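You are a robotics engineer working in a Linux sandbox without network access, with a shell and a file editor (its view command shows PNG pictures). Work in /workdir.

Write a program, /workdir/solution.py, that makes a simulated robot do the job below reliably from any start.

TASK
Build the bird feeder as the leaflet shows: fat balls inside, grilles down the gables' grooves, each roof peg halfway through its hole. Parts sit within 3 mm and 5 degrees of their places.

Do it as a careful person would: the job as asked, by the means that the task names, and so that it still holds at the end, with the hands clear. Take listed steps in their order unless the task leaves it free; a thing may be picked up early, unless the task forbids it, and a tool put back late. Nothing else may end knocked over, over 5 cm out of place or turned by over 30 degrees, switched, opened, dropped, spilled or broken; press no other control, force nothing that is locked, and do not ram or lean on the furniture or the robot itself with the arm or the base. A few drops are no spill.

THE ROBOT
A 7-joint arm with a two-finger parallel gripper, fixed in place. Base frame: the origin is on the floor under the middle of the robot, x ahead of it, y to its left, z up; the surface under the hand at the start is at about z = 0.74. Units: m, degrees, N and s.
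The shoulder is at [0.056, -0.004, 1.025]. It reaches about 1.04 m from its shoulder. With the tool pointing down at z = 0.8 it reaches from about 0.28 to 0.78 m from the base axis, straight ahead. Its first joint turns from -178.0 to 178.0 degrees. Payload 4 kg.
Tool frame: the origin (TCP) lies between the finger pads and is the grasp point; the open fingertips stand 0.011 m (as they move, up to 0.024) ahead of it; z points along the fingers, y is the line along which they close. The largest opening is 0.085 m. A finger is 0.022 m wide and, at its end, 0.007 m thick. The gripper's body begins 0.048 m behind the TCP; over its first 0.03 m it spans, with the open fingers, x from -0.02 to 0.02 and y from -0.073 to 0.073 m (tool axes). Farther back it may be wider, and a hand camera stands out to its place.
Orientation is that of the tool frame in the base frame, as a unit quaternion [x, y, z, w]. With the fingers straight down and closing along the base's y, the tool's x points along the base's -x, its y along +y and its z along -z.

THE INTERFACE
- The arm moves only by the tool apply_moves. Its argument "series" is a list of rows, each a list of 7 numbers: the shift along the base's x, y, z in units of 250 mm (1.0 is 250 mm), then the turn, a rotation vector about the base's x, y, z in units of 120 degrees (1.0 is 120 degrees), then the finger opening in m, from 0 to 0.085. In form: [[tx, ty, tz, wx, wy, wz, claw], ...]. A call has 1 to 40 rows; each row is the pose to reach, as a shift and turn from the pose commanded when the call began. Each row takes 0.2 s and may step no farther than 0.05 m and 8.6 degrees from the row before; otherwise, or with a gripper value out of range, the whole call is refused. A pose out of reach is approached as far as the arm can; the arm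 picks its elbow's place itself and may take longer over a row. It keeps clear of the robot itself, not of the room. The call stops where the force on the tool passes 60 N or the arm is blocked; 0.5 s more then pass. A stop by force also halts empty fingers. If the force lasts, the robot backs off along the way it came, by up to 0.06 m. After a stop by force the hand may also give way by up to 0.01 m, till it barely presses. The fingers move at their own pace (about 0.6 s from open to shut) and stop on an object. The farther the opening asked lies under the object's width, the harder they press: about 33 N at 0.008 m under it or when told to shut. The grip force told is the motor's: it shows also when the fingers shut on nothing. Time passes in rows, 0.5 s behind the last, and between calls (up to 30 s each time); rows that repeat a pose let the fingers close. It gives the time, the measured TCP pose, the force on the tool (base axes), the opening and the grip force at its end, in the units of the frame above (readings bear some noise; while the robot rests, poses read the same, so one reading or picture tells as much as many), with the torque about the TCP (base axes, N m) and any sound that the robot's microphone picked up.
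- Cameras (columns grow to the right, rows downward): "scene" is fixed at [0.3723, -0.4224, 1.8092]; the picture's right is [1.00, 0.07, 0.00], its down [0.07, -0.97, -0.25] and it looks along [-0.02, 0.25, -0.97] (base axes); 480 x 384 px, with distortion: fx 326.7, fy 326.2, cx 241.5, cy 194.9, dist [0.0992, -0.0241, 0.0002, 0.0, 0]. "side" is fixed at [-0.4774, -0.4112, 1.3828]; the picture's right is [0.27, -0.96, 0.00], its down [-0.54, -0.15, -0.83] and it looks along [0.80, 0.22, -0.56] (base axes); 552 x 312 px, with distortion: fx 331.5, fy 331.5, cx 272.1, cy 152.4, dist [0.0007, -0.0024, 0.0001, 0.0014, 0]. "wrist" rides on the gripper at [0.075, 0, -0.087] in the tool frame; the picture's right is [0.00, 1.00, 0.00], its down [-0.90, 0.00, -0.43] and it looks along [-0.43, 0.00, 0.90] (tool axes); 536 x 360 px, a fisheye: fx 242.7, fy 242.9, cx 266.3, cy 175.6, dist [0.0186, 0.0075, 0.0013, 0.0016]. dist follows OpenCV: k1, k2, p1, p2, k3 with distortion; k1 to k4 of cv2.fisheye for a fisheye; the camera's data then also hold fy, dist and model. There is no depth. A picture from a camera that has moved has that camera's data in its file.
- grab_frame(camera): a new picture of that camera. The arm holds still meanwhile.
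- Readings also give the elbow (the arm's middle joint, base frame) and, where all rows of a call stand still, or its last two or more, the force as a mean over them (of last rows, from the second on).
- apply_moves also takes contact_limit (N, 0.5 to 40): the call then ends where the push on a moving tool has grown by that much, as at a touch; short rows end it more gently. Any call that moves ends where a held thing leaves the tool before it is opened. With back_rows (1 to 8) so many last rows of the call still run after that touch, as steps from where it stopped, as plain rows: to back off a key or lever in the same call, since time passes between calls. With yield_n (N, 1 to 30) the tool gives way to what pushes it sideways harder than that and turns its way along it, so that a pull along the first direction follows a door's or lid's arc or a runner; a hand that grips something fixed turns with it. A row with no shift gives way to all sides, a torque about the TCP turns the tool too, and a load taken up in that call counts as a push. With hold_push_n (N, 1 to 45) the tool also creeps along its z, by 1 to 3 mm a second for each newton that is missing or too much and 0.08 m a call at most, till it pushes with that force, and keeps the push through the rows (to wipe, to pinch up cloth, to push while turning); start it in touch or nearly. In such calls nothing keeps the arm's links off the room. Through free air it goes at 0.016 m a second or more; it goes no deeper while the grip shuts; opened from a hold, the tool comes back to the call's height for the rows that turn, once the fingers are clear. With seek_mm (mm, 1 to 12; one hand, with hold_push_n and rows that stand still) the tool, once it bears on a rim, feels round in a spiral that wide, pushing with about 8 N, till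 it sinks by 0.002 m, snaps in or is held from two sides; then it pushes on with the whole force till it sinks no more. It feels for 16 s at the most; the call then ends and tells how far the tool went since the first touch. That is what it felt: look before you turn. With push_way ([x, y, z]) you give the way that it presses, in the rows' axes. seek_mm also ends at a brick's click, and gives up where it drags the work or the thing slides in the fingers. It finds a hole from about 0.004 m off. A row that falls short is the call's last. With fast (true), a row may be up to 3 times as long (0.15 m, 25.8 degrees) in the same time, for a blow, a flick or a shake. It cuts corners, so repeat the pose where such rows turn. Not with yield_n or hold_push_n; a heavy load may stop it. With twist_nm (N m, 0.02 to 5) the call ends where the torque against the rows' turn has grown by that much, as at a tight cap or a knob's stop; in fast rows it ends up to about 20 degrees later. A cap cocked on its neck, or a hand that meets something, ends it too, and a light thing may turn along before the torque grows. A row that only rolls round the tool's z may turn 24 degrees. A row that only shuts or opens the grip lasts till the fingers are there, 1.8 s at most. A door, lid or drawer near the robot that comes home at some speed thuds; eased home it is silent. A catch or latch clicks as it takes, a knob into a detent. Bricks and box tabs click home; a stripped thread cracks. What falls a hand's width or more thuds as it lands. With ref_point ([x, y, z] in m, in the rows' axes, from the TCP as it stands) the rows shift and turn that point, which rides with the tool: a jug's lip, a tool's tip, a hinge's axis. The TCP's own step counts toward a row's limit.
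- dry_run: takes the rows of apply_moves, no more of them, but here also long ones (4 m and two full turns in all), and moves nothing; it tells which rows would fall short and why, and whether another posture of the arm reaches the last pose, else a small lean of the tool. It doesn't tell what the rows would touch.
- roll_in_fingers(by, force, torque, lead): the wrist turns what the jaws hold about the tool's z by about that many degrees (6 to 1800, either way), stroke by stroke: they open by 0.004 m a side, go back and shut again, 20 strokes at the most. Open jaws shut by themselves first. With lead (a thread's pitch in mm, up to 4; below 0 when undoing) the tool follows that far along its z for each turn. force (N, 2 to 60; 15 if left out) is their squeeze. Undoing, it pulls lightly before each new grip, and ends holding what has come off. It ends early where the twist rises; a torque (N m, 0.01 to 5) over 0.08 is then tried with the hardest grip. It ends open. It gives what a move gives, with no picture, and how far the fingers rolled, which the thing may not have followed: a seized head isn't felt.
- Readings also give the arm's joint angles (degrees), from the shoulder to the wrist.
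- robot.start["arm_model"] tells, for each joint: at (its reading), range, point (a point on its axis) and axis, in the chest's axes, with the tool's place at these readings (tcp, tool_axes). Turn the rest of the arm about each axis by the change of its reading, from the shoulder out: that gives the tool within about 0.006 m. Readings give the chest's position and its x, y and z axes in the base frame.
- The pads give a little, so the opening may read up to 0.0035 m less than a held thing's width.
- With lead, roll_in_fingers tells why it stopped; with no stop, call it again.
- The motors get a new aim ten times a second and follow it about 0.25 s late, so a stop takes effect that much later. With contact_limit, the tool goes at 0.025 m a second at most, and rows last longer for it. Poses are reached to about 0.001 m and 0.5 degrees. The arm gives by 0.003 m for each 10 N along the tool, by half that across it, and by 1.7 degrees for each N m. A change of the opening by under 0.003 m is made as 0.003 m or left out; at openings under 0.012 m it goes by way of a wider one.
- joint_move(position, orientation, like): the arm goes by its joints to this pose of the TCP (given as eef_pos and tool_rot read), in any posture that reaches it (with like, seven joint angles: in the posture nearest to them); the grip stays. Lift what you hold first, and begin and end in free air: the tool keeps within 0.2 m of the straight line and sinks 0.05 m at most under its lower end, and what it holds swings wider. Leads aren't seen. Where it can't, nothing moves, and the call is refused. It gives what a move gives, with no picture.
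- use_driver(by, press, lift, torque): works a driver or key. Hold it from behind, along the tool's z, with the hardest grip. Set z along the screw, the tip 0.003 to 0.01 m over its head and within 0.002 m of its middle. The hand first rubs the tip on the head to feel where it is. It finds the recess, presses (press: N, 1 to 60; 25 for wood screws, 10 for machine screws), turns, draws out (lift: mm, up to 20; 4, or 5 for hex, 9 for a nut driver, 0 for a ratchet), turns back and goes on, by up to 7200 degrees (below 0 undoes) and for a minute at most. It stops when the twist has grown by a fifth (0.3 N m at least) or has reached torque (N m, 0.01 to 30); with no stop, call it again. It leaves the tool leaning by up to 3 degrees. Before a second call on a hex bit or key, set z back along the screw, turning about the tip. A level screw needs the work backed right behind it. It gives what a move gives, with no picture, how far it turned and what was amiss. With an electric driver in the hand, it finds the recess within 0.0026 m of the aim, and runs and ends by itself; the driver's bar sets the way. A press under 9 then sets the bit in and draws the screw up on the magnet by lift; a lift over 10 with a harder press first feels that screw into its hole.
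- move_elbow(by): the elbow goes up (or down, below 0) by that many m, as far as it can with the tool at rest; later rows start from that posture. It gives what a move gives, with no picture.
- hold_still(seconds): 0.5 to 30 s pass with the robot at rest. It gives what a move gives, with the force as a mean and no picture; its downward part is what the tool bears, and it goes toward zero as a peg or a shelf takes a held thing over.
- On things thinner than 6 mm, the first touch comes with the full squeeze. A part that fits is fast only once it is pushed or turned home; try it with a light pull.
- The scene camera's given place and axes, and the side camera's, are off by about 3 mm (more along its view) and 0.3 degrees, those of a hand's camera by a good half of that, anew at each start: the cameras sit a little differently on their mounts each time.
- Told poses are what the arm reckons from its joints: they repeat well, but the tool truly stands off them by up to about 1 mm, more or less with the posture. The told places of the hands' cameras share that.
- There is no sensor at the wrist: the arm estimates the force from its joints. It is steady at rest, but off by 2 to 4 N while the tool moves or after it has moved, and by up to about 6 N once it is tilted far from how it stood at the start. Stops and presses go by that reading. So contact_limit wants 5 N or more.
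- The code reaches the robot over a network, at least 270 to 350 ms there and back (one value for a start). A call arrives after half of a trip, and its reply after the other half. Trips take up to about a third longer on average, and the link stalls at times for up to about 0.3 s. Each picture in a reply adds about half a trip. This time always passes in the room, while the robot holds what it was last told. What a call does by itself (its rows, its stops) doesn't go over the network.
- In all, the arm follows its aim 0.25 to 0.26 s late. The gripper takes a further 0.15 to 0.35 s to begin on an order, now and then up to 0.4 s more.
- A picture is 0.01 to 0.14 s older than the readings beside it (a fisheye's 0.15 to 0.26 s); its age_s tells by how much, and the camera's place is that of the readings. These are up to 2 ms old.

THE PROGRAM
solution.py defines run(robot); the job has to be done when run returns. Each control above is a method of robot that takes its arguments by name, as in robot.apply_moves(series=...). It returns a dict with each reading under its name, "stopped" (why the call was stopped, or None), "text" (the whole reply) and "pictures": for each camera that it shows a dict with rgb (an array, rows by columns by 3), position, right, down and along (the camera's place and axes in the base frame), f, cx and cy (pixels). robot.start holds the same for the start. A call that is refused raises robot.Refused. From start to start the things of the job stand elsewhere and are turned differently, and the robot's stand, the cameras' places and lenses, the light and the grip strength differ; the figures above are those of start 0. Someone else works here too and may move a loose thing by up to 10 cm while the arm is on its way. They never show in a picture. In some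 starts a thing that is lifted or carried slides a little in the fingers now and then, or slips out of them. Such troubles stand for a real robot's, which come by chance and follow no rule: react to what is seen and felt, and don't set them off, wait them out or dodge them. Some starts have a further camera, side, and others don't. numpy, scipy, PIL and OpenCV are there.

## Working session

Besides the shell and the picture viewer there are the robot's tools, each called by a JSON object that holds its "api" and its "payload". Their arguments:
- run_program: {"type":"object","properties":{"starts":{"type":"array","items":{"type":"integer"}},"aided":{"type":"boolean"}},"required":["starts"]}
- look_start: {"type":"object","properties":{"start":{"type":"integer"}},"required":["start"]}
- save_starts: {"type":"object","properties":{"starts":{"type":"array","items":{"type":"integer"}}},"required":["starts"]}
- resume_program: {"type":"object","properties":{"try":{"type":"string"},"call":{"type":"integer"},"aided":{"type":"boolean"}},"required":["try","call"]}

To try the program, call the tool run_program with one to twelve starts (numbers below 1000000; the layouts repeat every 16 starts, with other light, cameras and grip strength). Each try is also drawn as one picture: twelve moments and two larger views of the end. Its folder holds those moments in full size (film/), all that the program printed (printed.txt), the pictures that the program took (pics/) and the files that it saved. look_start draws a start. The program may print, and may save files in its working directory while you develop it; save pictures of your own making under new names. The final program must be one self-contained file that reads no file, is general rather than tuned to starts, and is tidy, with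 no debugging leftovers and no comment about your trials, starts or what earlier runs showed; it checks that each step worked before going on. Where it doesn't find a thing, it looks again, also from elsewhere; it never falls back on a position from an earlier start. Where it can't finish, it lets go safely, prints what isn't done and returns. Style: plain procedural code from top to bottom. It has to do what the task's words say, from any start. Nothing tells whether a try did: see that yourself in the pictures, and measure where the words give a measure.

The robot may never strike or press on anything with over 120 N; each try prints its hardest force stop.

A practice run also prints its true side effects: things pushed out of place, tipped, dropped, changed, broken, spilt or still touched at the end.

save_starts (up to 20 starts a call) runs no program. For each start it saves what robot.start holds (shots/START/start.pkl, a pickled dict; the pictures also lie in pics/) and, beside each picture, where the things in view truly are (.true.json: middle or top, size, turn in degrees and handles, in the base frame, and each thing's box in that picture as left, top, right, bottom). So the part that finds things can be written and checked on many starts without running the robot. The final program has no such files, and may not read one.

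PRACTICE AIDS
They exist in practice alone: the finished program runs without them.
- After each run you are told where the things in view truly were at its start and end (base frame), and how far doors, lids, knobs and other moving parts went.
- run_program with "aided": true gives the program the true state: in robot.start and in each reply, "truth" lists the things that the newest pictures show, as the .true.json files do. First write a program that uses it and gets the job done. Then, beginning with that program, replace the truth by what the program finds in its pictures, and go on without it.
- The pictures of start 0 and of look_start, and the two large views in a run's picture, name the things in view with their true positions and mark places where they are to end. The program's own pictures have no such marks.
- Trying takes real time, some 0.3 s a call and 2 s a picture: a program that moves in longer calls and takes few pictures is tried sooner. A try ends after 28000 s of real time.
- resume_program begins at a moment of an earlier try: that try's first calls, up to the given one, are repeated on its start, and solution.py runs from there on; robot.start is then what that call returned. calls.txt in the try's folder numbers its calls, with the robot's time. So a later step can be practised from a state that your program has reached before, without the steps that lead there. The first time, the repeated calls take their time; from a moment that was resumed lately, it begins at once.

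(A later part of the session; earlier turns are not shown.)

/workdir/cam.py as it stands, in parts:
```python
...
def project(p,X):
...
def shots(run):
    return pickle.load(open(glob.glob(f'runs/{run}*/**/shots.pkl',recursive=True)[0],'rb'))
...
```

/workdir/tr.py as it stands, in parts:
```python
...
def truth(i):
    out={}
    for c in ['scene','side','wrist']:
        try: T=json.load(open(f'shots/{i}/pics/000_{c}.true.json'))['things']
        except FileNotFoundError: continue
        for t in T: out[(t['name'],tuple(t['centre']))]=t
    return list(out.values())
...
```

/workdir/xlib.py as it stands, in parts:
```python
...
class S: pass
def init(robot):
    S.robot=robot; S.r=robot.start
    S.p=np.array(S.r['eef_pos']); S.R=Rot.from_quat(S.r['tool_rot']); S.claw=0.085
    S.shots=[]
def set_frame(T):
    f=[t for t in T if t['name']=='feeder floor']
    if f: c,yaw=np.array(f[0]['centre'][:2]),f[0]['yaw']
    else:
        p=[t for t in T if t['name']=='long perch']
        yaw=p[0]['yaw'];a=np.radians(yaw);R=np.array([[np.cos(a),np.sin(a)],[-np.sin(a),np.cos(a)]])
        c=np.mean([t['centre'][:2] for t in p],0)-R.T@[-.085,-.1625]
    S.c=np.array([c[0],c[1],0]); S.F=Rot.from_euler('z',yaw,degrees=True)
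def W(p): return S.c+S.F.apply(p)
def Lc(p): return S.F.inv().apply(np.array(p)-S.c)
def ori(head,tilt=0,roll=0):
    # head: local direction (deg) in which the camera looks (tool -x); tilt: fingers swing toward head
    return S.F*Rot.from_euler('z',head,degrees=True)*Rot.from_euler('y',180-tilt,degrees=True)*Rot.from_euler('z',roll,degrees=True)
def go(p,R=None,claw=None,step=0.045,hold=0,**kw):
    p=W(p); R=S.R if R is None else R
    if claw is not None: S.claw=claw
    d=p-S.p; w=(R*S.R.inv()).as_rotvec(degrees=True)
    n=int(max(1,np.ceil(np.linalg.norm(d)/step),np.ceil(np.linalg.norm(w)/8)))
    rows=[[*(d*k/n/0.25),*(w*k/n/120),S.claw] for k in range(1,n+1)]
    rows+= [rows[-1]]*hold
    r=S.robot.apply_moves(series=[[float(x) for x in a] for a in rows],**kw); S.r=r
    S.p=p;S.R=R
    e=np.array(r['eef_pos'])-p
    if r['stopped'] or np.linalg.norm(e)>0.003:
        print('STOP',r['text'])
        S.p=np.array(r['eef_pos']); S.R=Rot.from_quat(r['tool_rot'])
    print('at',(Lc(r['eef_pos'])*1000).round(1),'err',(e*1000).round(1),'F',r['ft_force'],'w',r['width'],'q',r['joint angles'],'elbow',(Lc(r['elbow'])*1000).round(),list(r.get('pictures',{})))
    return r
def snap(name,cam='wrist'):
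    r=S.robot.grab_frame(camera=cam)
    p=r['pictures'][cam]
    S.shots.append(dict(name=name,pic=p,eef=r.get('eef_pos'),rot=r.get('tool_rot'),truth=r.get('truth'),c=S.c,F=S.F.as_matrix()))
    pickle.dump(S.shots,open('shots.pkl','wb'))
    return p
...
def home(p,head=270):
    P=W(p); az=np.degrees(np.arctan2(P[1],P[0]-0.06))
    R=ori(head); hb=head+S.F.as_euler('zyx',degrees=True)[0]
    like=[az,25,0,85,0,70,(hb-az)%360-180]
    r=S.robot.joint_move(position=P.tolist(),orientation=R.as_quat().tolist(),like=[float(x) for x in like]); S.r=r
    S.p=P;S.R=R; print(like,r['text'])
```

View /workdir/v/o.png

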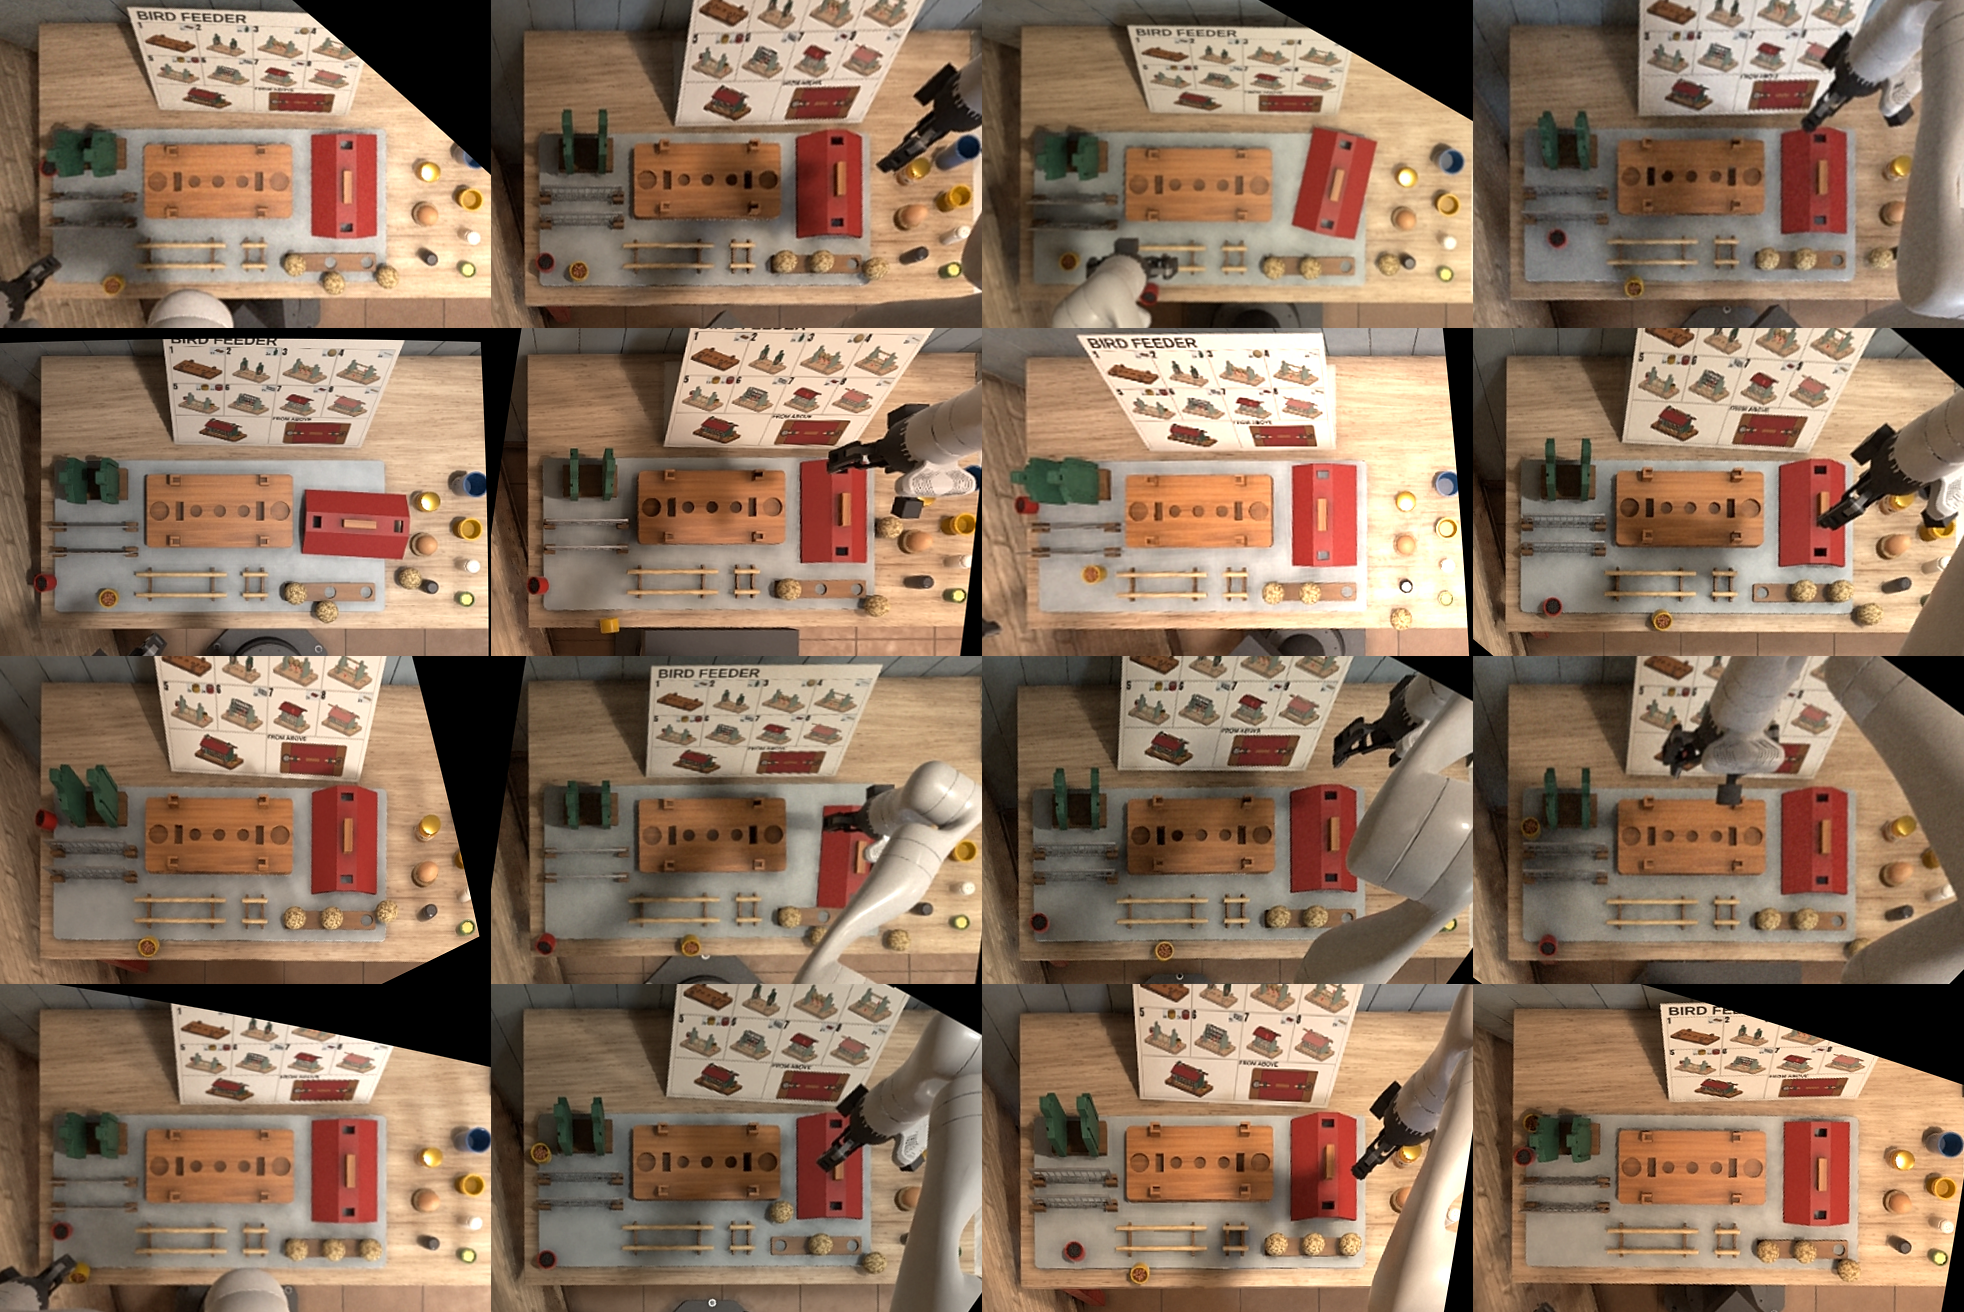

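```bash
cd /workdir; python3 -c "
from tr import *
for i in range(16):
    print(i,[(t['name'][:3],t['tilt'],t['size'],t['foot_top_z']) for t in truth(i) if t['tilt']!=0])
"; python3 -c "
import pickle,cv2,numpy as np
from cam import *
import tr
out=[]
for i in (5,):
  s=pickle.load(open(f'shots/{i}/start.pkl','rb'))
  for c in s['pictures']:
    p=s['pictures'][c];t=[t for t in tr.truth(i) if t['name']=='peanut cup'][0];u=project(p,t['centre'])
    out.append(cv2.resize(cv2.getRectSubPix(p['rgb'],(50,50),tuple(u))[...,::-1],None,fx=6,fy=6,interpolation=cv2.INTER_CUBIC))
cv2.imwrite('v/o.png',np.hstack(out))"
```

```text
0 []
1 []
2 [('sun', 24, [0.04, 0.04, 0.03], [0.737, 0.785]), ('fat', 146, [0.049, 0.049, 0.049], [0.725, 0.804])]
3 [('pea', 30, [0.04, 0.04, 0.03], [0.737, 0.787]), ('fat', 89, [0.049, 0.049, 0.049], [0.738, 0.791])]
4 [('sun', 25, [0.04, 0.04, 0.03], [0.739, 0.783]), ('fat', 73, [0.049, 0.049, 0.049], [0.731, 0.798])]
5 [('sun', 39, [0.04, 0.04, 0.03], [0.734, 0.792]), ('pea', 91, [0.04, 0.04, 0.03], [0.736, 0.784])]
6 [('sun', 23, [0.04, 0.04, 0.03], [0.736, 0.786]), ('fat', 154, [0.049, 0.049, 0.049], [0.73, 0.799])]
7 [('pea', 25, [0.04, 0.04, 0.03], [0.736, 0.787])]
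8 [('sun', 36, [0.04, 0.04, 0.03], [0.738, 0.787]), ('pea', 25, [0.04, 0.04, 0.03], [0.737, 0.786])]
9 [('sun', 35, [0.04, 0.04, 0.03], [0.735, 0.79]), ('pea', 26, [0.04, 0.04, 0.03], [0.738, 0.785])]
10 [('fat', 180, [0.049, 0.049, 0.049], [0.74, 0.789])]
11 [('sun', 36, [0.04, 0.04, 0.03], [0.734, 0.791])]
12 [('pea', 39, [0.04, 0.04, 0.03], [0.737, 0.789])]
13 [('fat', 89, [0.049, 0.049, 0.049], [0.75, 0.803])]
14 [('pea', 30, [0.04, 0.04, 0.03], [0.735, 0.789])]
15 []
```

View /workdir/v/o.png

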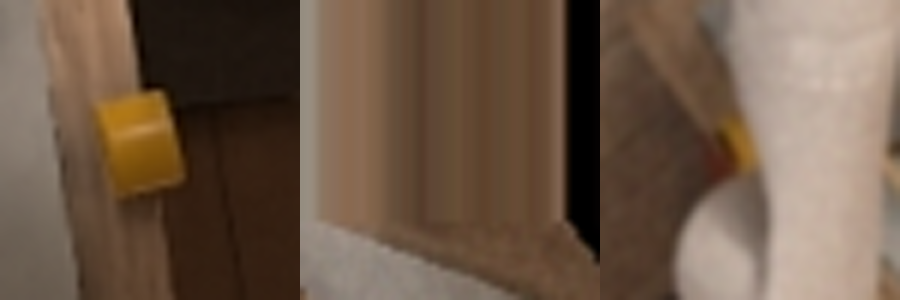

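{"api": "save_starts", "payload": {"starts": [16,17,18,19,20,21,22,23,24,25,26,27,28,29,30,31,37,53,69,85]}}

```text
shots/16: start.pkl, pics/000_scene.true.json, pics/000_wrist.true.json, pics/000_side.true.json
shots/17: start.pkl, pics/000_scene.true.json, pics/000_wrist.true.json, pics/000_side.true.json
shots/18: start.pkl, pics/000_scene.true.json, pics/000_wrist.true.json, pics/000_side.true.json
shots/19: start.pkl, pics/000_scene.true.json, pics/000_wrist.true.json, pics/000_side.true.json
shots/20: start.pkl, pics/000_scene.true.json, pics/000_wrist.true.json, pics/000_side.true.json
shots/21: start.pkl, pics/000_scene.true.json, pics/000_wrist.true.json, pics/000_side.true.json
shots/22: start.pkl, pics/000_scene.true.json, pics/000_wrist.true.json, pics/000_side.true.json
shots/23: start.pkl, pics/000_scene.true.json, pics/000_wrist.true.json, pics/000_side.true.json
shots/24: start.pkl, pics/000_scene.true.json, pics/000_wrist.true.json, pics/000_side.true.json
shots/25: start.pkl, pics/000_scene.true.json, pics/000_wrist.true.json, pics/000_side.true.json
shots/26: start.pkl, pics/000_scene.true.json, pics/000_wrist.true.json, pics/000_side.true.json
shots/27: start.pkl, pics/000_scene.true.json, pics/000_wrist.true.json, pics/000_side.true.json
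shots/28: start.pkl, pics/000_scene.true.json, pics/000_wrist.true.json, pics/000_side.true.json
shots/29: start.pkl, pics/000_scene.true.json, pics/000_wrist.true.json, pics/000_side.true.json
shots/30: start.pkl, pics/000_scene.true.json, pics/000_wrist.true.json, pics/000_side.true.json
shots/31: start.pkl, pics/000_scene.true.json, pics/000_wrist.true.json, pics/000_side.true.json
shots/37: start.pkl, pics/000_scene.true.json, pics/000_wrist.true.json, pics/000_side.true.json
shots/53: start.pkl, pics/000_scene.true.json, pics/000_wrist.true.json, pics/000_side.true.json
shots/69: start.pkl, pics/000_scene.true.json, pics/000_wrist.true.json, pics/000_side.true.json
shots/85: start.pkl, pics/000_scene.true.json, pics/000_wrist.true.json, pics/000_side.true.json
```

```bash
cd /workdir; python3 -c "
from tr import *
for i in list(range(16,32))+[37,53,69,85]:
    A={(t['name'],tuple(t['centre'])) for t in truth(i)};B={(t['name'],tuple(t['centre'])) for t in truth(i%16)}
    s=pickle.load(open(f'shots/{i}/start.pkl','rb'))
    print(i,[a for a in A-B if a[0] in [b[0] for b in B]],list(s['pictures']),s['pictures']['scene']['position'],s['pictures']['wrist']['f'],s['pictures']['wrist']['rgb'].shape,s['eef_pos'],[int(p['rgb'].mean()) for p in s['pictures'].values()])
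"
```

```text
16 [('wire grille', (0.565, -0.072, 0.792)), ('sunflower seed cup', (0.675, -0.055, 0.767))] ['scene', 'wrist', 'side'] [ 0.1962 -0.0756  1.8377] 242.7 (360, 536, 3) [0.4326, 0.1558, 1.1026] [107, 109, 128]
17 [('wire grille', (0.565, -0.072, 0.792))] ['scene', 'wrist', 'side'] [ 0.1192 -0.0814  2.1715] 242.7 (360, 536, 3) [0.3198, -0.3306, 0.9956] [91, 95, 106]
18 [] ['scene', 'wrist', 'side'] [0.2471 0.1474 1.8202] 242.7 (360, 536, 3) [0.4667, -0.0365, 1.0742] [107, 94, 92]
19 [('red feeder roof', (0.3, -0.371, 0.78)), ('fat ball', (0.201, -0.23, 0.781)), ('wire grille', (0.632, 0.073, 0.792)), ('fat ball', (0.081, -0.355, 0.764))] ['scene', 'wrist', 'side'] [ 0.1462 -0.13    1.8057] 242.7 (360, 536, 3) [0.4691, 0.2577, 1.0379] [86, 80, 89]
20 [('long perch', (0.498, -0.131, 0.767)), ('wire grille', (0.706, -0.072, 0.792))] ['scene', 'wrist', 'side'] [ 0.3156 -0.093   1.8348] 242.7 (360, 536, 3) [0.3287, -0.2666, 0.9972] [94, 76, 92]
21 [] ['scene', 'wrist', 'side'] [ 0.3025 -0.0784  1.8417] 242.7 (360, 536, 3) [0.2512, 0.4158, 1.063] [116, 102, 102]
22 [] ['scene', 'wrist', 'side'] [ 0.4492 -0.3197  2.2145] 242.7 (360, 536, 3) [0.2427, -0.3852, 1.0452] [112, 92, 111]
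23 [('green gable', (0.65, -0.191, 0.832)), ('green gable', (0.601, -0.241, 0.832))] ['scene', 'wrist', 'side'] [-0.0375 -0.2824  1.779 ] 242.7 (360, 536, 3) [0.4579, 0.042, 1.1044] [103, 89, 91]
24 [] ['scene', 'wrist', 'side'] [-0.0368 -0.2136  2.1   ] 242.7 (360, 536, 3) [0.4368, 0.0913, 1.1043] [95, 92, 97]
25 [] ['scene', 'wrist', 'side'] [ 0.7186 -0.0988  2.1347] 242.7 (360, 536, 3) [0.5048, 0.1347, 1.1044] [101, 93, 103]
26 [] ['scene', 'wrist', 'side'] [ 0.4256 -0.1126  2.1782] 242.7 (360, 536, 3) [0.4922, 0.0918, 1.0449] [90, 76, 92]
27 [] ['scene', 'wrist', 'side'] [0.2504 0.3037 1.8029] 242.7 (360, 536, 3) [0.4498, 0.0932, 1.1041] [79, 91, 94]
28 [] ['scene', 'wrist', 'side'] [-0.0231 -0.3435  1.777 ] 242.7 (360, 536, 3) [0.4136, 0.104, 1.0511] [105, 95, 101]
29 [] ['scene', 'wrist', 'side'] [0.4004 0.0508 1.7904] 242.7 (360, 536, 3) [0.2955, -0.3691, 1.0764] [78, 75, 89]
30 [] ['scene', 'wrist', 'side'] [ 0.3874 -0.4331  1.7985] 242.7 (360, 536, 3) [0.4999, 0.1496, 1.0278] [90, 70, 80]
31 [] ['scene', 'wrist', 'side'] [ 0.2078 -0.0215  1.811 ] 242.7 (360, 536, 3) [0.4375, -0.1416, 1.0931] [96, 83, 95]
37 [] ['scene', 'wrist', 'side'] [0.0354 0.2855 1.7988] 242.7 (360, 536, 3) [0.458, 0.0379, 1.0527] [83, 96, 82]
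53 [] ['scene', 'wrist', 'side'] [0.1306 0.2905 1.8175] 242.7 (360, 536, 3) [0.4333, -0.1529, 1.0772] [84, 91, 100]
69 [] ['scene', 'wrist', 'side'] [ 0.5495 -0.0342  2.1679] 242.7 (360, 536, 3) [0.2613, 0.3845, 1.0747] [89, 86, 91]
85 [] ['scene', 'wrist', 'side'] [ 0.3182 -0.2321  1.8018] 242.7 (360, 536, 3) [0.3828, 0.2735, 1.103] [92, 55, 92]
```

```bash
cd /workdir; cat > x3.py <<'E'
def mv(p,R=None,claw=None,step=0.045,hold=0,quiet=True,**kw):
    # relative to the measured pose; p in mm local with z from 776
    p=W(np.array(p)/1000+[0,0,.776]); R=S.R if R is None else R
    if claw is not None: S.claw=claw
    d=p-S.r['eef_pos']; w=(R*Rot.from_quat(S.r['tool_rot']).inv()).as_rotvec(degrees=True)
    n=int(max(1,np.ceil(np.linalg.norm(d)/step),np.ceil(np.linalg.norm(w)/8)))
    rows=[[*(d*k/n/0.25),*(w*k/n/120),S.claw] for k in range(1,n+1)]
    rows+= [rows[-1]]*hold
    r=S.robot.apply_moves(series=[[float(x) for x in a] for a in rows],**kw); S.r=r;S.R=R
    e=S.F.inv().apply(np.array(r['eef_pos'])-p)*1000;ew=S.F.inv().apply((Rot.from_quat(r['tool_rot'])*R.inv()).as_rotvec(degrees=True))
    if not quiet or r['stopped']: print(r['clock'],'at',(Lc(r['eef_pos'])*1000-[0,0,776]).round(1),'err',e.round(1),ew.round(2),'F',r['ft_force'],r['ft_torque'],'w',r['width'],r['finger_force'],r['stopped'])
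    if r['stopped'] or 'sound' in r['text']: print('   ',r['text'].replace('\n',' | '))
    return e
def fine(p,n=3,R=None):
    for k in range(n):
        e=mv(p,R,quiet=False)
        if np.linalg.norm(e)<.25: break
def tell(name,key):
    snap(name)
    for t in S.shots[-1]['truth']:
        if key in t['name']: print('   ',name,t['name'],(Lc(t['centre'])*1000-[0,0,776]).round(1),round((t['yaw']-S.F.as_euler('zyx',degrees=True)[0]+180)%360-180),t['tilt'],t['foot_top_z'])
def run(robot):
    init(robot); set_frame(robot.start['truth'])
    go([0.05,-0.1,1.1]); home([0.05,-0.1,1.1]); snap('over')
    for h,t in ((270,0),(270,-25),(360,0),(270,0),(180,0),(180,25),(180,-25)):
        d=np.array([np.cos(np.radians(h)),np.sin(np.radians(h)),0])
        mv(np.array([0,0,90])+d*(20-t),ori(h,t)); snap(f'cal{h}_{t}')
    mv([0,0,200],ori(180))
    for gx,tx in ((-230,-88),(-300,88)):
        mv([gx,60,200],claw=.045); fine([gx,60,165]); snap('gpre')
        mv([gx,60,135],step=.015,quiet=False); fine([gx,60,135]); mv([gx,60,135],claw=0,hold=4,quiet=False); tell('ggrip','gable')
        mv([gx,60,175],step=.01,quiet=False); mv([gx,60,310]); tell('glift','gable')
        mv([tx,0,310]); mv([tx,0,165]);fine([tx,0,161],6); tell('ghover','gable')
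        mv([tx,0,135],step=.004,contact_limit=8,quiet=False); tell('gin','gable')
        print(robot.hold_still(seconds=.5)['text'].replace('\n',' | '))
        p=Lc(S.r['eef_pos'])*1000-[0,0,776]
        mv(p,claw=.045,hold=3); mv([tx,0,200]); tell('gdone','gable')
    for gy,ty in ((-35,31),(-90,-31)):
        mv([-274,gy,200],claw=.025); fine([-274,gy,90]); snap('rpre')
        mv([-274,gy,62],step=.015,quiet=False); fine([-274,gy,62]); mv([-274,gy,62],claw=0,hold=4,quiet=False); tell('rgrip','grille')
        mv([-274,gy,100],step=.01,quiet=False); mv([-274,gy,250]); tell('rlift','grille')
        mv([0,ty,250]); mv([0,ty,195]);fine([0,ty,190],6); tell('rhover','grille')
        mv([0,ty,85],step=.005,contact_limit=8,quiet=False); tell('rin','grille')
        p=Lc(S.r['eef_pos'])*1000-[0,0,776]
        mv(p,claw=.025,hold=3); mv([0,ty,200]); tell('rdone','grille')
    for gy,ty in ((-140,66),(-185,-66)):
        mv([-85,gy,200],claw=.03); fine([-85,gy,40]); snap('ppre')
        mv([-85,gy,7],step=.015,quiet=False); fine([-85,gy,7]); mv([-85,gy,7],claw=0,hold=4,quiet=False); tell('pgrip','perch')
        mv([-85,gy,50],step=.01,quiet=False); mv([-85,gy,200]); tell('plift','perch')
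        mv([0,ty,200]); mv([0,ty,55]);fine([0,ty,50],6); tell('phover','perch')
        mv([0,ty,27],step=.004,contact_limit=8,quiet=False); tell('pin','perch')
        p=Lc(S.r['eef_pos'])*1000-[0,0,776]
        mv(p,claw=.02,hold=3); mv([0,ty,200]); tell('pdone','perch')
E
cat xlib.py x3.py > solution.py
```

```text
(no output)
```

{"api": "run_program", "payload": {"starts": [0], "aided": true}}

```text
start 0: the program ran to its end; ended at 255 s after 184 calls; force stops 5, the hardest at 73 N; side effects: none; picture: runs/006_start0/film.png
truly, at the start (base frame, m): green gable middle [0.651, -0.12, 0.832], turned -135.0 degrees; wire grille middle [0.565, -0.071, 0.792], turned -135.0 degrees; short roof peg middle [0.242, -0.246, 0.767], turned -135.0 degrees; long perch middle [0.357, -0.131, 0.767], turned -135.0 degrees; sunflower seed cup middle [0.675, -0.054, 0.767], turned -81.0 degrees; green gable middle [0.601, -0.17, 0.832], turned 45.0 degrees; wire grille middle [0.526, -0.033, 0.792], turned -135.0 degrees; short roof peg middle [0.21, -0.214, 0.767], turned -135.0 degrees; long perch middle [0.325, -0.099, 0.767], turned -135.0 degrees; peanut cup middle [0.4, 0.03, 0.767], turned 1.0 degrees; fat ball middle [0.152, -0.279, 0.781], turned -135.0 degrees; fat ball middle [0.063, -0.31, 0.776], turned 135.0 degrees; fat ball middle [-0.01, -0.402, 0.776], turned 77.0 degrees; red feeder roof middle [0.194, -0.477, 0.78], turned -45.0 degrees; joinery board middle [0.357, -0.251, 0.759], turned -135.0 degrees; feeder floor middle [0.396, -0.29, 0.776], turned -135.0 degrees
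truly, at the end (base frame, m): green gable middle [0.314, -0.327, 0.839], turned -132.0 degrees; wire grille middle [0.452, -0.273, 0.791], turned -177.0 degrees; short roof peg middle [0.242, -0.246, 0.767], turned -135.0 degrees; long perch middle [0.442, -0.332, 0.757], turned -135.0 degrees; sunflower seed cup middle [0.675, -0.054, 0.767], turned -81.0 degrees; green gable middle [0.439, -0.193, 0.839], turned 47.0 degrees; wire grille middle [0.352, -0.243, 0.816], turned -134.0 degrees; short roof peg middle [0.21, -0.214, 0.767], turned -135.0 degrees; long perch middle [0.327, -0.216, 0.793], turned -133.0 degrees; peanut cup middle [0.4, 0.03, 0.767], turned 1.0 degrees; fat ball middle [0.152, -0.279, 0.781], turned -135.0 degrees; fat ball middle [0.063, -0.31, 0.776], turned 135.0 degrees; fat ball middle [-0.01, -0.402, 0.776], turned 77.0 degrees; red feeder roof middle [0.195, -0.477, 0.78], turned -45.0 degrees; feeder floor middle [0.375, -0.261, 0.776], turned -133.0 degrees; joinery board middle [0.357, -0.251, 0.759], turned -135.0 degrees
 w 0.004 28.6 None
246.0 at [  0.3 -65.9  61. ] err [ 0.3  0.1 11. ] [0.92 0.12 0.28] F [-13.9, 10.6, 56.8] [0.0, -0.7, 0.62] w 0.004 28.5 None
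246.9 at [  0.2 -66.   61.4] err [ 0.2  0.  11.4] [1.   0.33 0.39] F [-4.3, 1.3, 5.8] [0.18, -0.36, 0.31] w 0.004 28.1 stopped in row 1: the force on the tool passed its limit at 63 N (the readings are from after the stop); the commanded pose is now the measured one
    clock: 246.9 | eef_pos: [0.3492, -0.2435, 0.8374] | tool_rot: [-0.386, 0.923, -0.007, 0.006] | ft_force: [-4.3, 1.3, 5.8] | ft_torque: [0.18, -0.36, 0.31] | width: 0.004 | finger_force: 28.1 | joint angles: [-32.0, 26.6, 11.2, 117.8, -9.1, 35.4, -85.2] | elbow: [0.2181, -0.1049, 1.4] | joints allow a turn about the tool's z of: [150.0, -340.0] | chest position: [-0.0001, 0.0001, 1.0249] | chest axes: [[1.0, 0.0, 0.0002], [0.0, 1.0, -0.0001], [-0.0002, 0.0001, 1.0]] | stops so far: 5, the hardest at 73 N | stopped in row 1: the force on the tool passed its limit at 63 N (the readings are from after the stop); the commanded pose is now the measured one
248.0 at [  0.2 -65.8  61.3] err [ 0.2  0.2 11.3] [1.   0.33 0.54] F [-8.0, 4.3, 29.5] [-0.03, -0.43, 0.37] w 0.004 28.6 None
    phover long perch [ -2.8  62.2 -19. ] 0 0 [0.752, 0.762]
    phover long perch [  0.7 -65.8 106. ] 0 73 [0.873, 0.89]
250.0 at [  0.2 -65.8  61.5] err [ 0.2  0.2 34.5] [0.75 0.31 0.54] F [-2.4, 2.4, 3.1] [-0.04, -0.26, 0.36] w 0.004 28.6 stopped in row 2: the force on the tool changed by as much as was asked; the commanded pose now lies on the row's line, as far along as the tool got
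    clock: 250.0 | eef_pos: [0.3493, -0.2436, 0.8375] | tool_rot: [-0.387, 0.922, -0.005, 0.005] | ft_force: [-2.4, 2.4, 3.1] | ft_torque: [-0.04, -0.26, 0.36] | width: 0.004 | finger_force: 28.6 | joint angles: [-31.9, 26.7, 11.5, 117.5, -9.3, 35.9, -84.9] | elbow: [0.2189, -0.105, 1.3999] | joints allow a turn about the tool's z of: [150.0, -340.0] | chest position: [-0.0001, 0.0001, 1.0249] | chest axes: [[1.0, 0.0, 0.0001], [0.0, 1.0, -0.0001], [-0.0001, 0.0001, 1.0]] | stops so far: 5, the hardest at 73 N | stopped in row 2: the force on the tool changed by as much as was asked; the commanded pose now lies on the row's line, as far along as the tool got
    pin long perch [ -2.8  62.2 -19. ] 0 0 [0.752, 0.762]
    pin long perch [  0.7 -65.8 106. ] 0 73 [0.873, 0.891]
    pdone long perch [ -2.8  62.2 -19. ] 0 0 [0.752, 0.762]
    pdone long perch [  -3.5 -101.1   17. ] 2 110 [0.787, 0.799]
```

```bash
cd /workdir; tail -n +12 runs/005*/printed.txt | cut -c1-330 | head -90
```

```text
tail: cannot open 'runs/005*/printed.txt' for reading: No such file or directory
```

```bash
cd /workdir; grep -v "^    clock" runs/006*/printed.txt | tail -n +14 | cut -c1-170 | head -64; python3 -c "
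from cam import *
for s in shots('006'):
    print(s['name'],[(t['centre'][:2],t['yaw']) for t in s['truth'] if 'floor' in t['name']],end='; ')
" | cut -c1-1200
```

```text
41.4 at [-230.    60.5  164. ] err [ 0.   0.5 -1. ] [-0.02  0.26  0.03] F [-0.8, 0.2, -0.3] [0.0, -0.07, 0.08] w 0.0452 0.0 None
42.5 at [-230.7   60.4  164.6] err [-0.7  0.4 -0.4] [ 0.12 -0.3   0.03] F [-0.3, -0.2, -0.7] [0.07, 0.08, 0.16] w 0.0452 0.0 None
44.3 at [-229.    59.7  134.6] err [ 1.  -0.3 -0.4] [ 0.17 -0.19  0.03] F [-0.7, 0.7, 0.4] [-0.12, -0.18, 0.1] w 0.0452 0.2 None
45.4 at [-230.7   60.8  135.8] err [-0.7  0.8  0.8] [-0.17  0.19 -0.48] F [-0.8, 0.8, 0.1] [-0.11, -0.08, 0.1] w 0.0452 0.0 None
46.4 at [-229.5   59.3  135.2] err [ 0.5 -0.7  0.2] [-0.17  0.19  0.03] F [-0.8, 1.2, 0.9] [-0.11, 0.02, 0.06] w 0.0452 0.0 None
47.5 at [-230.5   59.7  134.3] err [-0.5 -0.3 -0.7] [ 0.11 -0.04  0.03] F [-0.7, 0.5, 1.6] [0.01, 0.0, 0.09] w 0.0452 0.0 None
49.3 at [-230.2   60.   135.6] err [-0.2  0.   0.6] [ 0.17 -0.19  0.13] F [-1.3, 0.8, 1.8] [-0.07, -0.07, 0.09] w 0.0241 32.9 None
    ggrip green gable [-300.5   60.1   56. ] 0 0 [0.753, 0.912]
    ggrip green gable [-230.5   60.8   57. ] -180 0 [0.753, 0.912]
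51.6 at [-229.8   60.5  175.1] err [0.2 0.5 0.1] [-0.17  0.19  0.03] F [-1.6, 1.8, -1.6] [-0.26, -0.06, 0.1] w 0.0241 32.8 None
    glift green gable [-300.5   60.1   56. ] 0 0 [0.753, 0.912]
    glift green gable [-230.5   59.4  230. ] -180 0 [0.927, 1.086]
58.0 at [-88.1   1.4 160.3] err [-0.1  1.4 -0.7] [ 0.06 -0.15  0.03] F [-0.7, 1.3, -0.3] [-0.26, 0.04, 0.11] w 0.0241 33.2 None
59.1 at [-88.1   0.  161.4] err [-0.1  0.   0.4] [-0.17  0.19  0.03] F [-1.0, 1.2, -0.4] [-0.15, -0.01, 0.09] w 0.0241 32.8 None
60.1 at [-88.1  -0.1 160.9] err [-0.1 -0.1 -0.1] [ 0.17 -0.19 -0.33] F [-0.9, 0.9, -0.5] [-0.09, -0.04, 0.21] w 0.0241 32.9 None
    ghover green gable [-300.5   60.1   56. ] 0 0 [0.753, 0.912]
    ghover green gable [-88.4   0.7  82. ] 179 0 [0.778, 0.937]
63.0 at [-87.8  -0.6 142.1] err [ 0.2 -0.6  7.1] [ 0.06 -0.15  0.13] F [-1.5, 1.0, 1.6] [-0.06, -0.1, 0.1] w 0.0241 32.7 stopped in row 7: the force on the tool changed b
    gin green gable [-300.5   60.1   56. ] 0 0 [0.753, 0.912]
    gin green gable [-87.7   0.   62. ] -180 0 [0.759, 0.918]
clock: 64.9 | eef_pos: [0.4576, -0.2275, 0.9181] | tool_rot: [-0.384, 0.924, -0.001, -0.001] | ft_force: [-1.3, 0.8, 1.4] | mean force: [-1.39, 0.93, 1.49] | ft_torque: [
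    gdone green gable [-300.5   60.1   56. ] 0 0 [0.753, 0.912]
    gdone green gable [-89.1   0.   62. ] -180 0 [0.759, 0.918]
71.4 at [-299.4   59.7  165.7] err [ 0.6 -0.3  0.7] [-0.17  0.19  0.03] F [-1.2, 0.8, -0.8] [-0.22, -0.22, 0.14] w 0.0456 0.1 None
72.5 at [-300.2   60.3  164.4] err [-0.2  0.3 -0.6] [-0.17  0.19  0.03] F [-0.9, 0.2, 0.4] [0.06, -0.07, 0.18] w 0.0456 0.0 None
73.5 at [-300.2   59.5  165.9] err [-0.2 -0.5  0.9] [ 0.21 -0.09  0.03] F [-0.6, -0.3, 0.4] [0.01, 0.09, 0.15] w 0.0456 0.1 None
75.5 at [-300.1   60.5  134.6] err [-0.1  0.5 -0.4] [ 0.21 -0.09  0.03] F [-0.1, 0.1, -0.2] [0.06, 0.04, 0.21] w 0.0456 0.0 None
76.8 at [-299.    60.   135.1] err [1.  0.  0.1] [-0.06  0.15  0.03] F [-0.3, -0.6, -0.6] [0.06, 0.1, 0.25] w 0.0456 0.0 None
77.8 at [-300.1   60.2  135. ] err [-0.1  0.2  0. ] [-0.17  0.19  0.03] F [-0.2, 0.1, -0.7] [0.07, 0.0, 0.19] w 0.0456 0.0 None
78.9 at [-300.9   59.5  135.5] err [-0.9 -0.5  0.5] [ 0.32 -0.13 -0.44] F [-0.9, 0.1, -0.4] [0.03, 0.07, 0.17] w 0.0456 0.1 None
80.7 at [-300.3   60.2  134.2] err [-0.3  0.2 -0.8] [-0.24 -0.27  0.28] F [-1.1, 0.1, 0.3] [-0.15, -0.03, 0.18] w 0.0241 32.7 None
    ggrip green gable [-300.5   60.1   57. ] 0 1 [0.753, 0.913]
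    ggrip green gable [-89.1   0.   62. ] -180 0 [0.759, 0.918]
83.2 at [-299.5   60.2  175.6] err [0.5 0.2 0.6] [-0.11  0.04  0.03] F [-0.5, 1.8, -0.7] [-0.18, 0.02, 0.13] w 0.0241 33.0 None
    glift green gable [-301.2   59.4  233. ] 0 0 [0.929, 1.089]
    glift green gable [-89.1   0.   62. ] -180 0 [0.759, 0.918]
90.7 at [ 88.    0.3 160.2] err [-0.   0.3 -0.8] [-0.17  0.19  0.03] F [-0.7, 0.0, -0.9] [-0.08, 0.06, 0.19] w 0.0241 32.8 None
91.8 at [ 87.7   0.3 161. ] err [-0.3  0.3  0. ] [-0.17  0.19  0.03] F [-0.8, -0.1, -1.3] [-0.04, 0.04, 0.21] w 0.0241 33.1 None
92.8 at [ 88.7  -0.6 160.9] err [ 0.7 -0.6 -0.1] [ 0.17 -0.19  0.03] F [-0.1, 0.1, -1.1] [0.06, 0.08, 0.12] w 0.0241 32.9 None
93.9 at [ 87.8   0.3 161.5] err [-0.2  0.3  0.5] [ 0.17 -0.19  0.03] F [-0.5, 0.4, -1.5] [-0.07, 0.06, 0.08] w 0.0241 33.1 None
94.9 at [ 88.    0.6 160.9] err [-0.   0.6 -0.1] [-0.17  0.19  0.03] F [-0.2, 0.6, -1.6] [-0.1, 0.12, 0.15] w 0.0241 32.7 None
96.0 at [ 87.9  -1.3 160.5] err [-0.1 -1.3 -0.5] [-0.17  0.19  0.03] F [-0.3, 0.4, -1.2] [-0.05, 0.06, 0.14] w 0.0241 32.7 None
    ghover green gable [87.  -0.7 83. ] 0 0 [0.78, 0.939]
    ghover green gable [-89.1   0.   62. ] -180 0 [0.759, 0.918]
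98.1 at [ 88.1  -1.1 156.4] err [ 0.1 -1.1 21.4] [-0.11  0.04  0.03] F [-0.9, -0.3, -1.3] [0.0, 0.1, 0.14] w 0.0241 32.7 stopped in row 4: the force on the tool changed b
    gin green gable [87.7 -0.  79. ] 0 0 [0.775, 0.935]
    gin green gable [-89.1   0.   62. ] -180 0 [0.759, 0.918]
clock: 100.0 | eef_pos: [0.333, -0.3515, 0.9326] | tool_rot: [-0.383, 0.924, 0.001, 0.0] | ft_force: [-1.0, -0.2, -1.3] | mean force: [-0.99, -0.26, -1.37] | ft_torque: [
    gdone green gable [87.7 -0.  62. ] 1 0 [0.759, 0.918]
    gdone green gable [-89.1   0.   62. ] -180 0 [0.759, 0.918]
109.1 at [-274.5  -35.6   90. ] err [-0.5 -0.6  0. ] [-0.11  0.04  0.18] F [-0.5, 0.4, 0.8] [-0.07, 0.02, 0.08] w 0.0256 0.0 None
110.3 at [-274.3  -34.9   90.6] err [-0.3  0.1  0.6] [ 0.27 -0.24 -0.33] F [-0.9, 0.8, 1.2] [-0.07, -0.1, 0.1] w 0.0256 0.0 None
111.4 at [-273.9  -34.6   90.3] err [0.1 0.4 0.3] [-0.11  0.04  0.03] F [-1.0, 0.2, 1.0] [0.01, -0.11, 0.16] w 0.0256 0.1 None
113.2 at [-274.1  -35.3   61. ] err [-0.1 -0.3 -1. ] [-0.11  0.04  0.03] F [-1.0, 0.5, 0.5] [-0.11, 0.12, 0.21] w 0.0256 0.1 None
114.2 at [-274.1  -35.4   62.7] err [-0.1 -0.4  0.7] [-0.11  0.04  0.03] F [-1.1, 0.3, 0.2] [0.04, 0.04, 0.09] w 0.0256 0.0 None
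115.3 at [-274.9  -35.4   61.8] err [-0.9 -0.4 -0.2] [ 0.21 -0.09  0.03] F [-0.8, 0.8, -0.1] [-0.05, -0.02, 0.18] w 0.0256 0.0 None
116.5 at [-273.9  -34.4   61.2] err [ 0.1  0.6 -0.8] [ 0.11 -0.04 -0.23] F [-0.9, 0.1, -0.7] [0.0, -0.09, 0.15] w 0.0256 0.1 None
118.3 at [-273.3  -35.1   62.5] err [ 0.7 -0.1  0.5] [-0.26 -0.02  0.18] F [-1.4, 1.6, -1.0] [0.11, 0.07, 0.27] w 0.004 28.4 None
    rgrip wire grille [-273.7  -34.6   16. ] 0 1 [0.752, 0.832]
    rgrip wire grille [-273.7  -89.8   16. ] 0 0 [0.752, 0.832]
120.5 at [-274.1  -35.1  101. ] err [-0.1 -0.1  1. ] [ 0.15  0.06 -0.08] F [-1.2, 0.3, -1.0] [-0.13, -0.1, 0.05] w 0.004 28.8 None
    rlift wire grille [-275.1  -34.6  203. ] -1 0 [0.939, 1.019]
    rlift wire grille [-273.7  -89.8   16. ] 0 0 [0.752, 0.832]
127.3 at [  0.   30.3 189.5] err [ 0.  -0.7 -0.5] [-0.3  -0.12  0.03] F [-0.7, 0.4, 0.5] [-0.05, -0.14, 0.17] w 0.004 28.9 None
over [([0.396, -0.29], -135.0)]; cal270_0 [([0.396, -0.29], -135.0)]; cal270_-25 [([0.396, -0.29], -135.0)]; cal360_0 [([0.396, -0.29], -135.0)]; cal270_0 [([0.396, -0.29], -135.0)]; cal180_0 [([0.396, -0.29], -135.0)]; cal180_25 [([0.396, -0.29], -135.0)]; cal180_-25 [([0.396, -0.29], -135.0)]; gpre [([0.396, -0.29], -135.0)]; ggrip [([0.396, -0.29], -135.0)]; glift [([0.396, -0.29], -135.0)]; ghover [([0.396, -0.29], -135.0)]; gin [([0.396, -0.29], -135.0)]; gdone [([0.396, -0.29], -135.0)]; gpre [([0.396, -0.29], -135.0)]; ggrip [([0.396, -0.29], -135.0)]; glift [([0.396, -0.29], -135.0)]; ghover [([0.396, -0.29], -135.0)]; gin [([0.396, -0.29], -135.0)]; gdone [([0.396, -0.29], -135.0)]; rpre [([0.396, -0.29], -135.0)]; rgrip [([0.396, -0.29], -135.0)]; rlift [([0.396, -0.29], -135.0)]; rhover [([0.396, -0.29], -135.0)]; rin [([0.396, -0.29], -135.0)]; rdone [([0.396, -0.29],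 -135.0)]; rpre [([0.396, -0.29], -135.0)]; rgrip [([0.396, -0.29], -135.0)]; rlift [([0.396, -0.29], -135.0)]; rhover [([0.396, -0.29], -135.0)]; rin [([0.396, -0.29], -135.0)]; rdone [([0.396, -0.29], -135.0)]; ppre [([0.396, -0.29], -135.0)]; pgrip [([0.396, -0.29], -135.0)]; plift [([0.396, -0.29], -135
```

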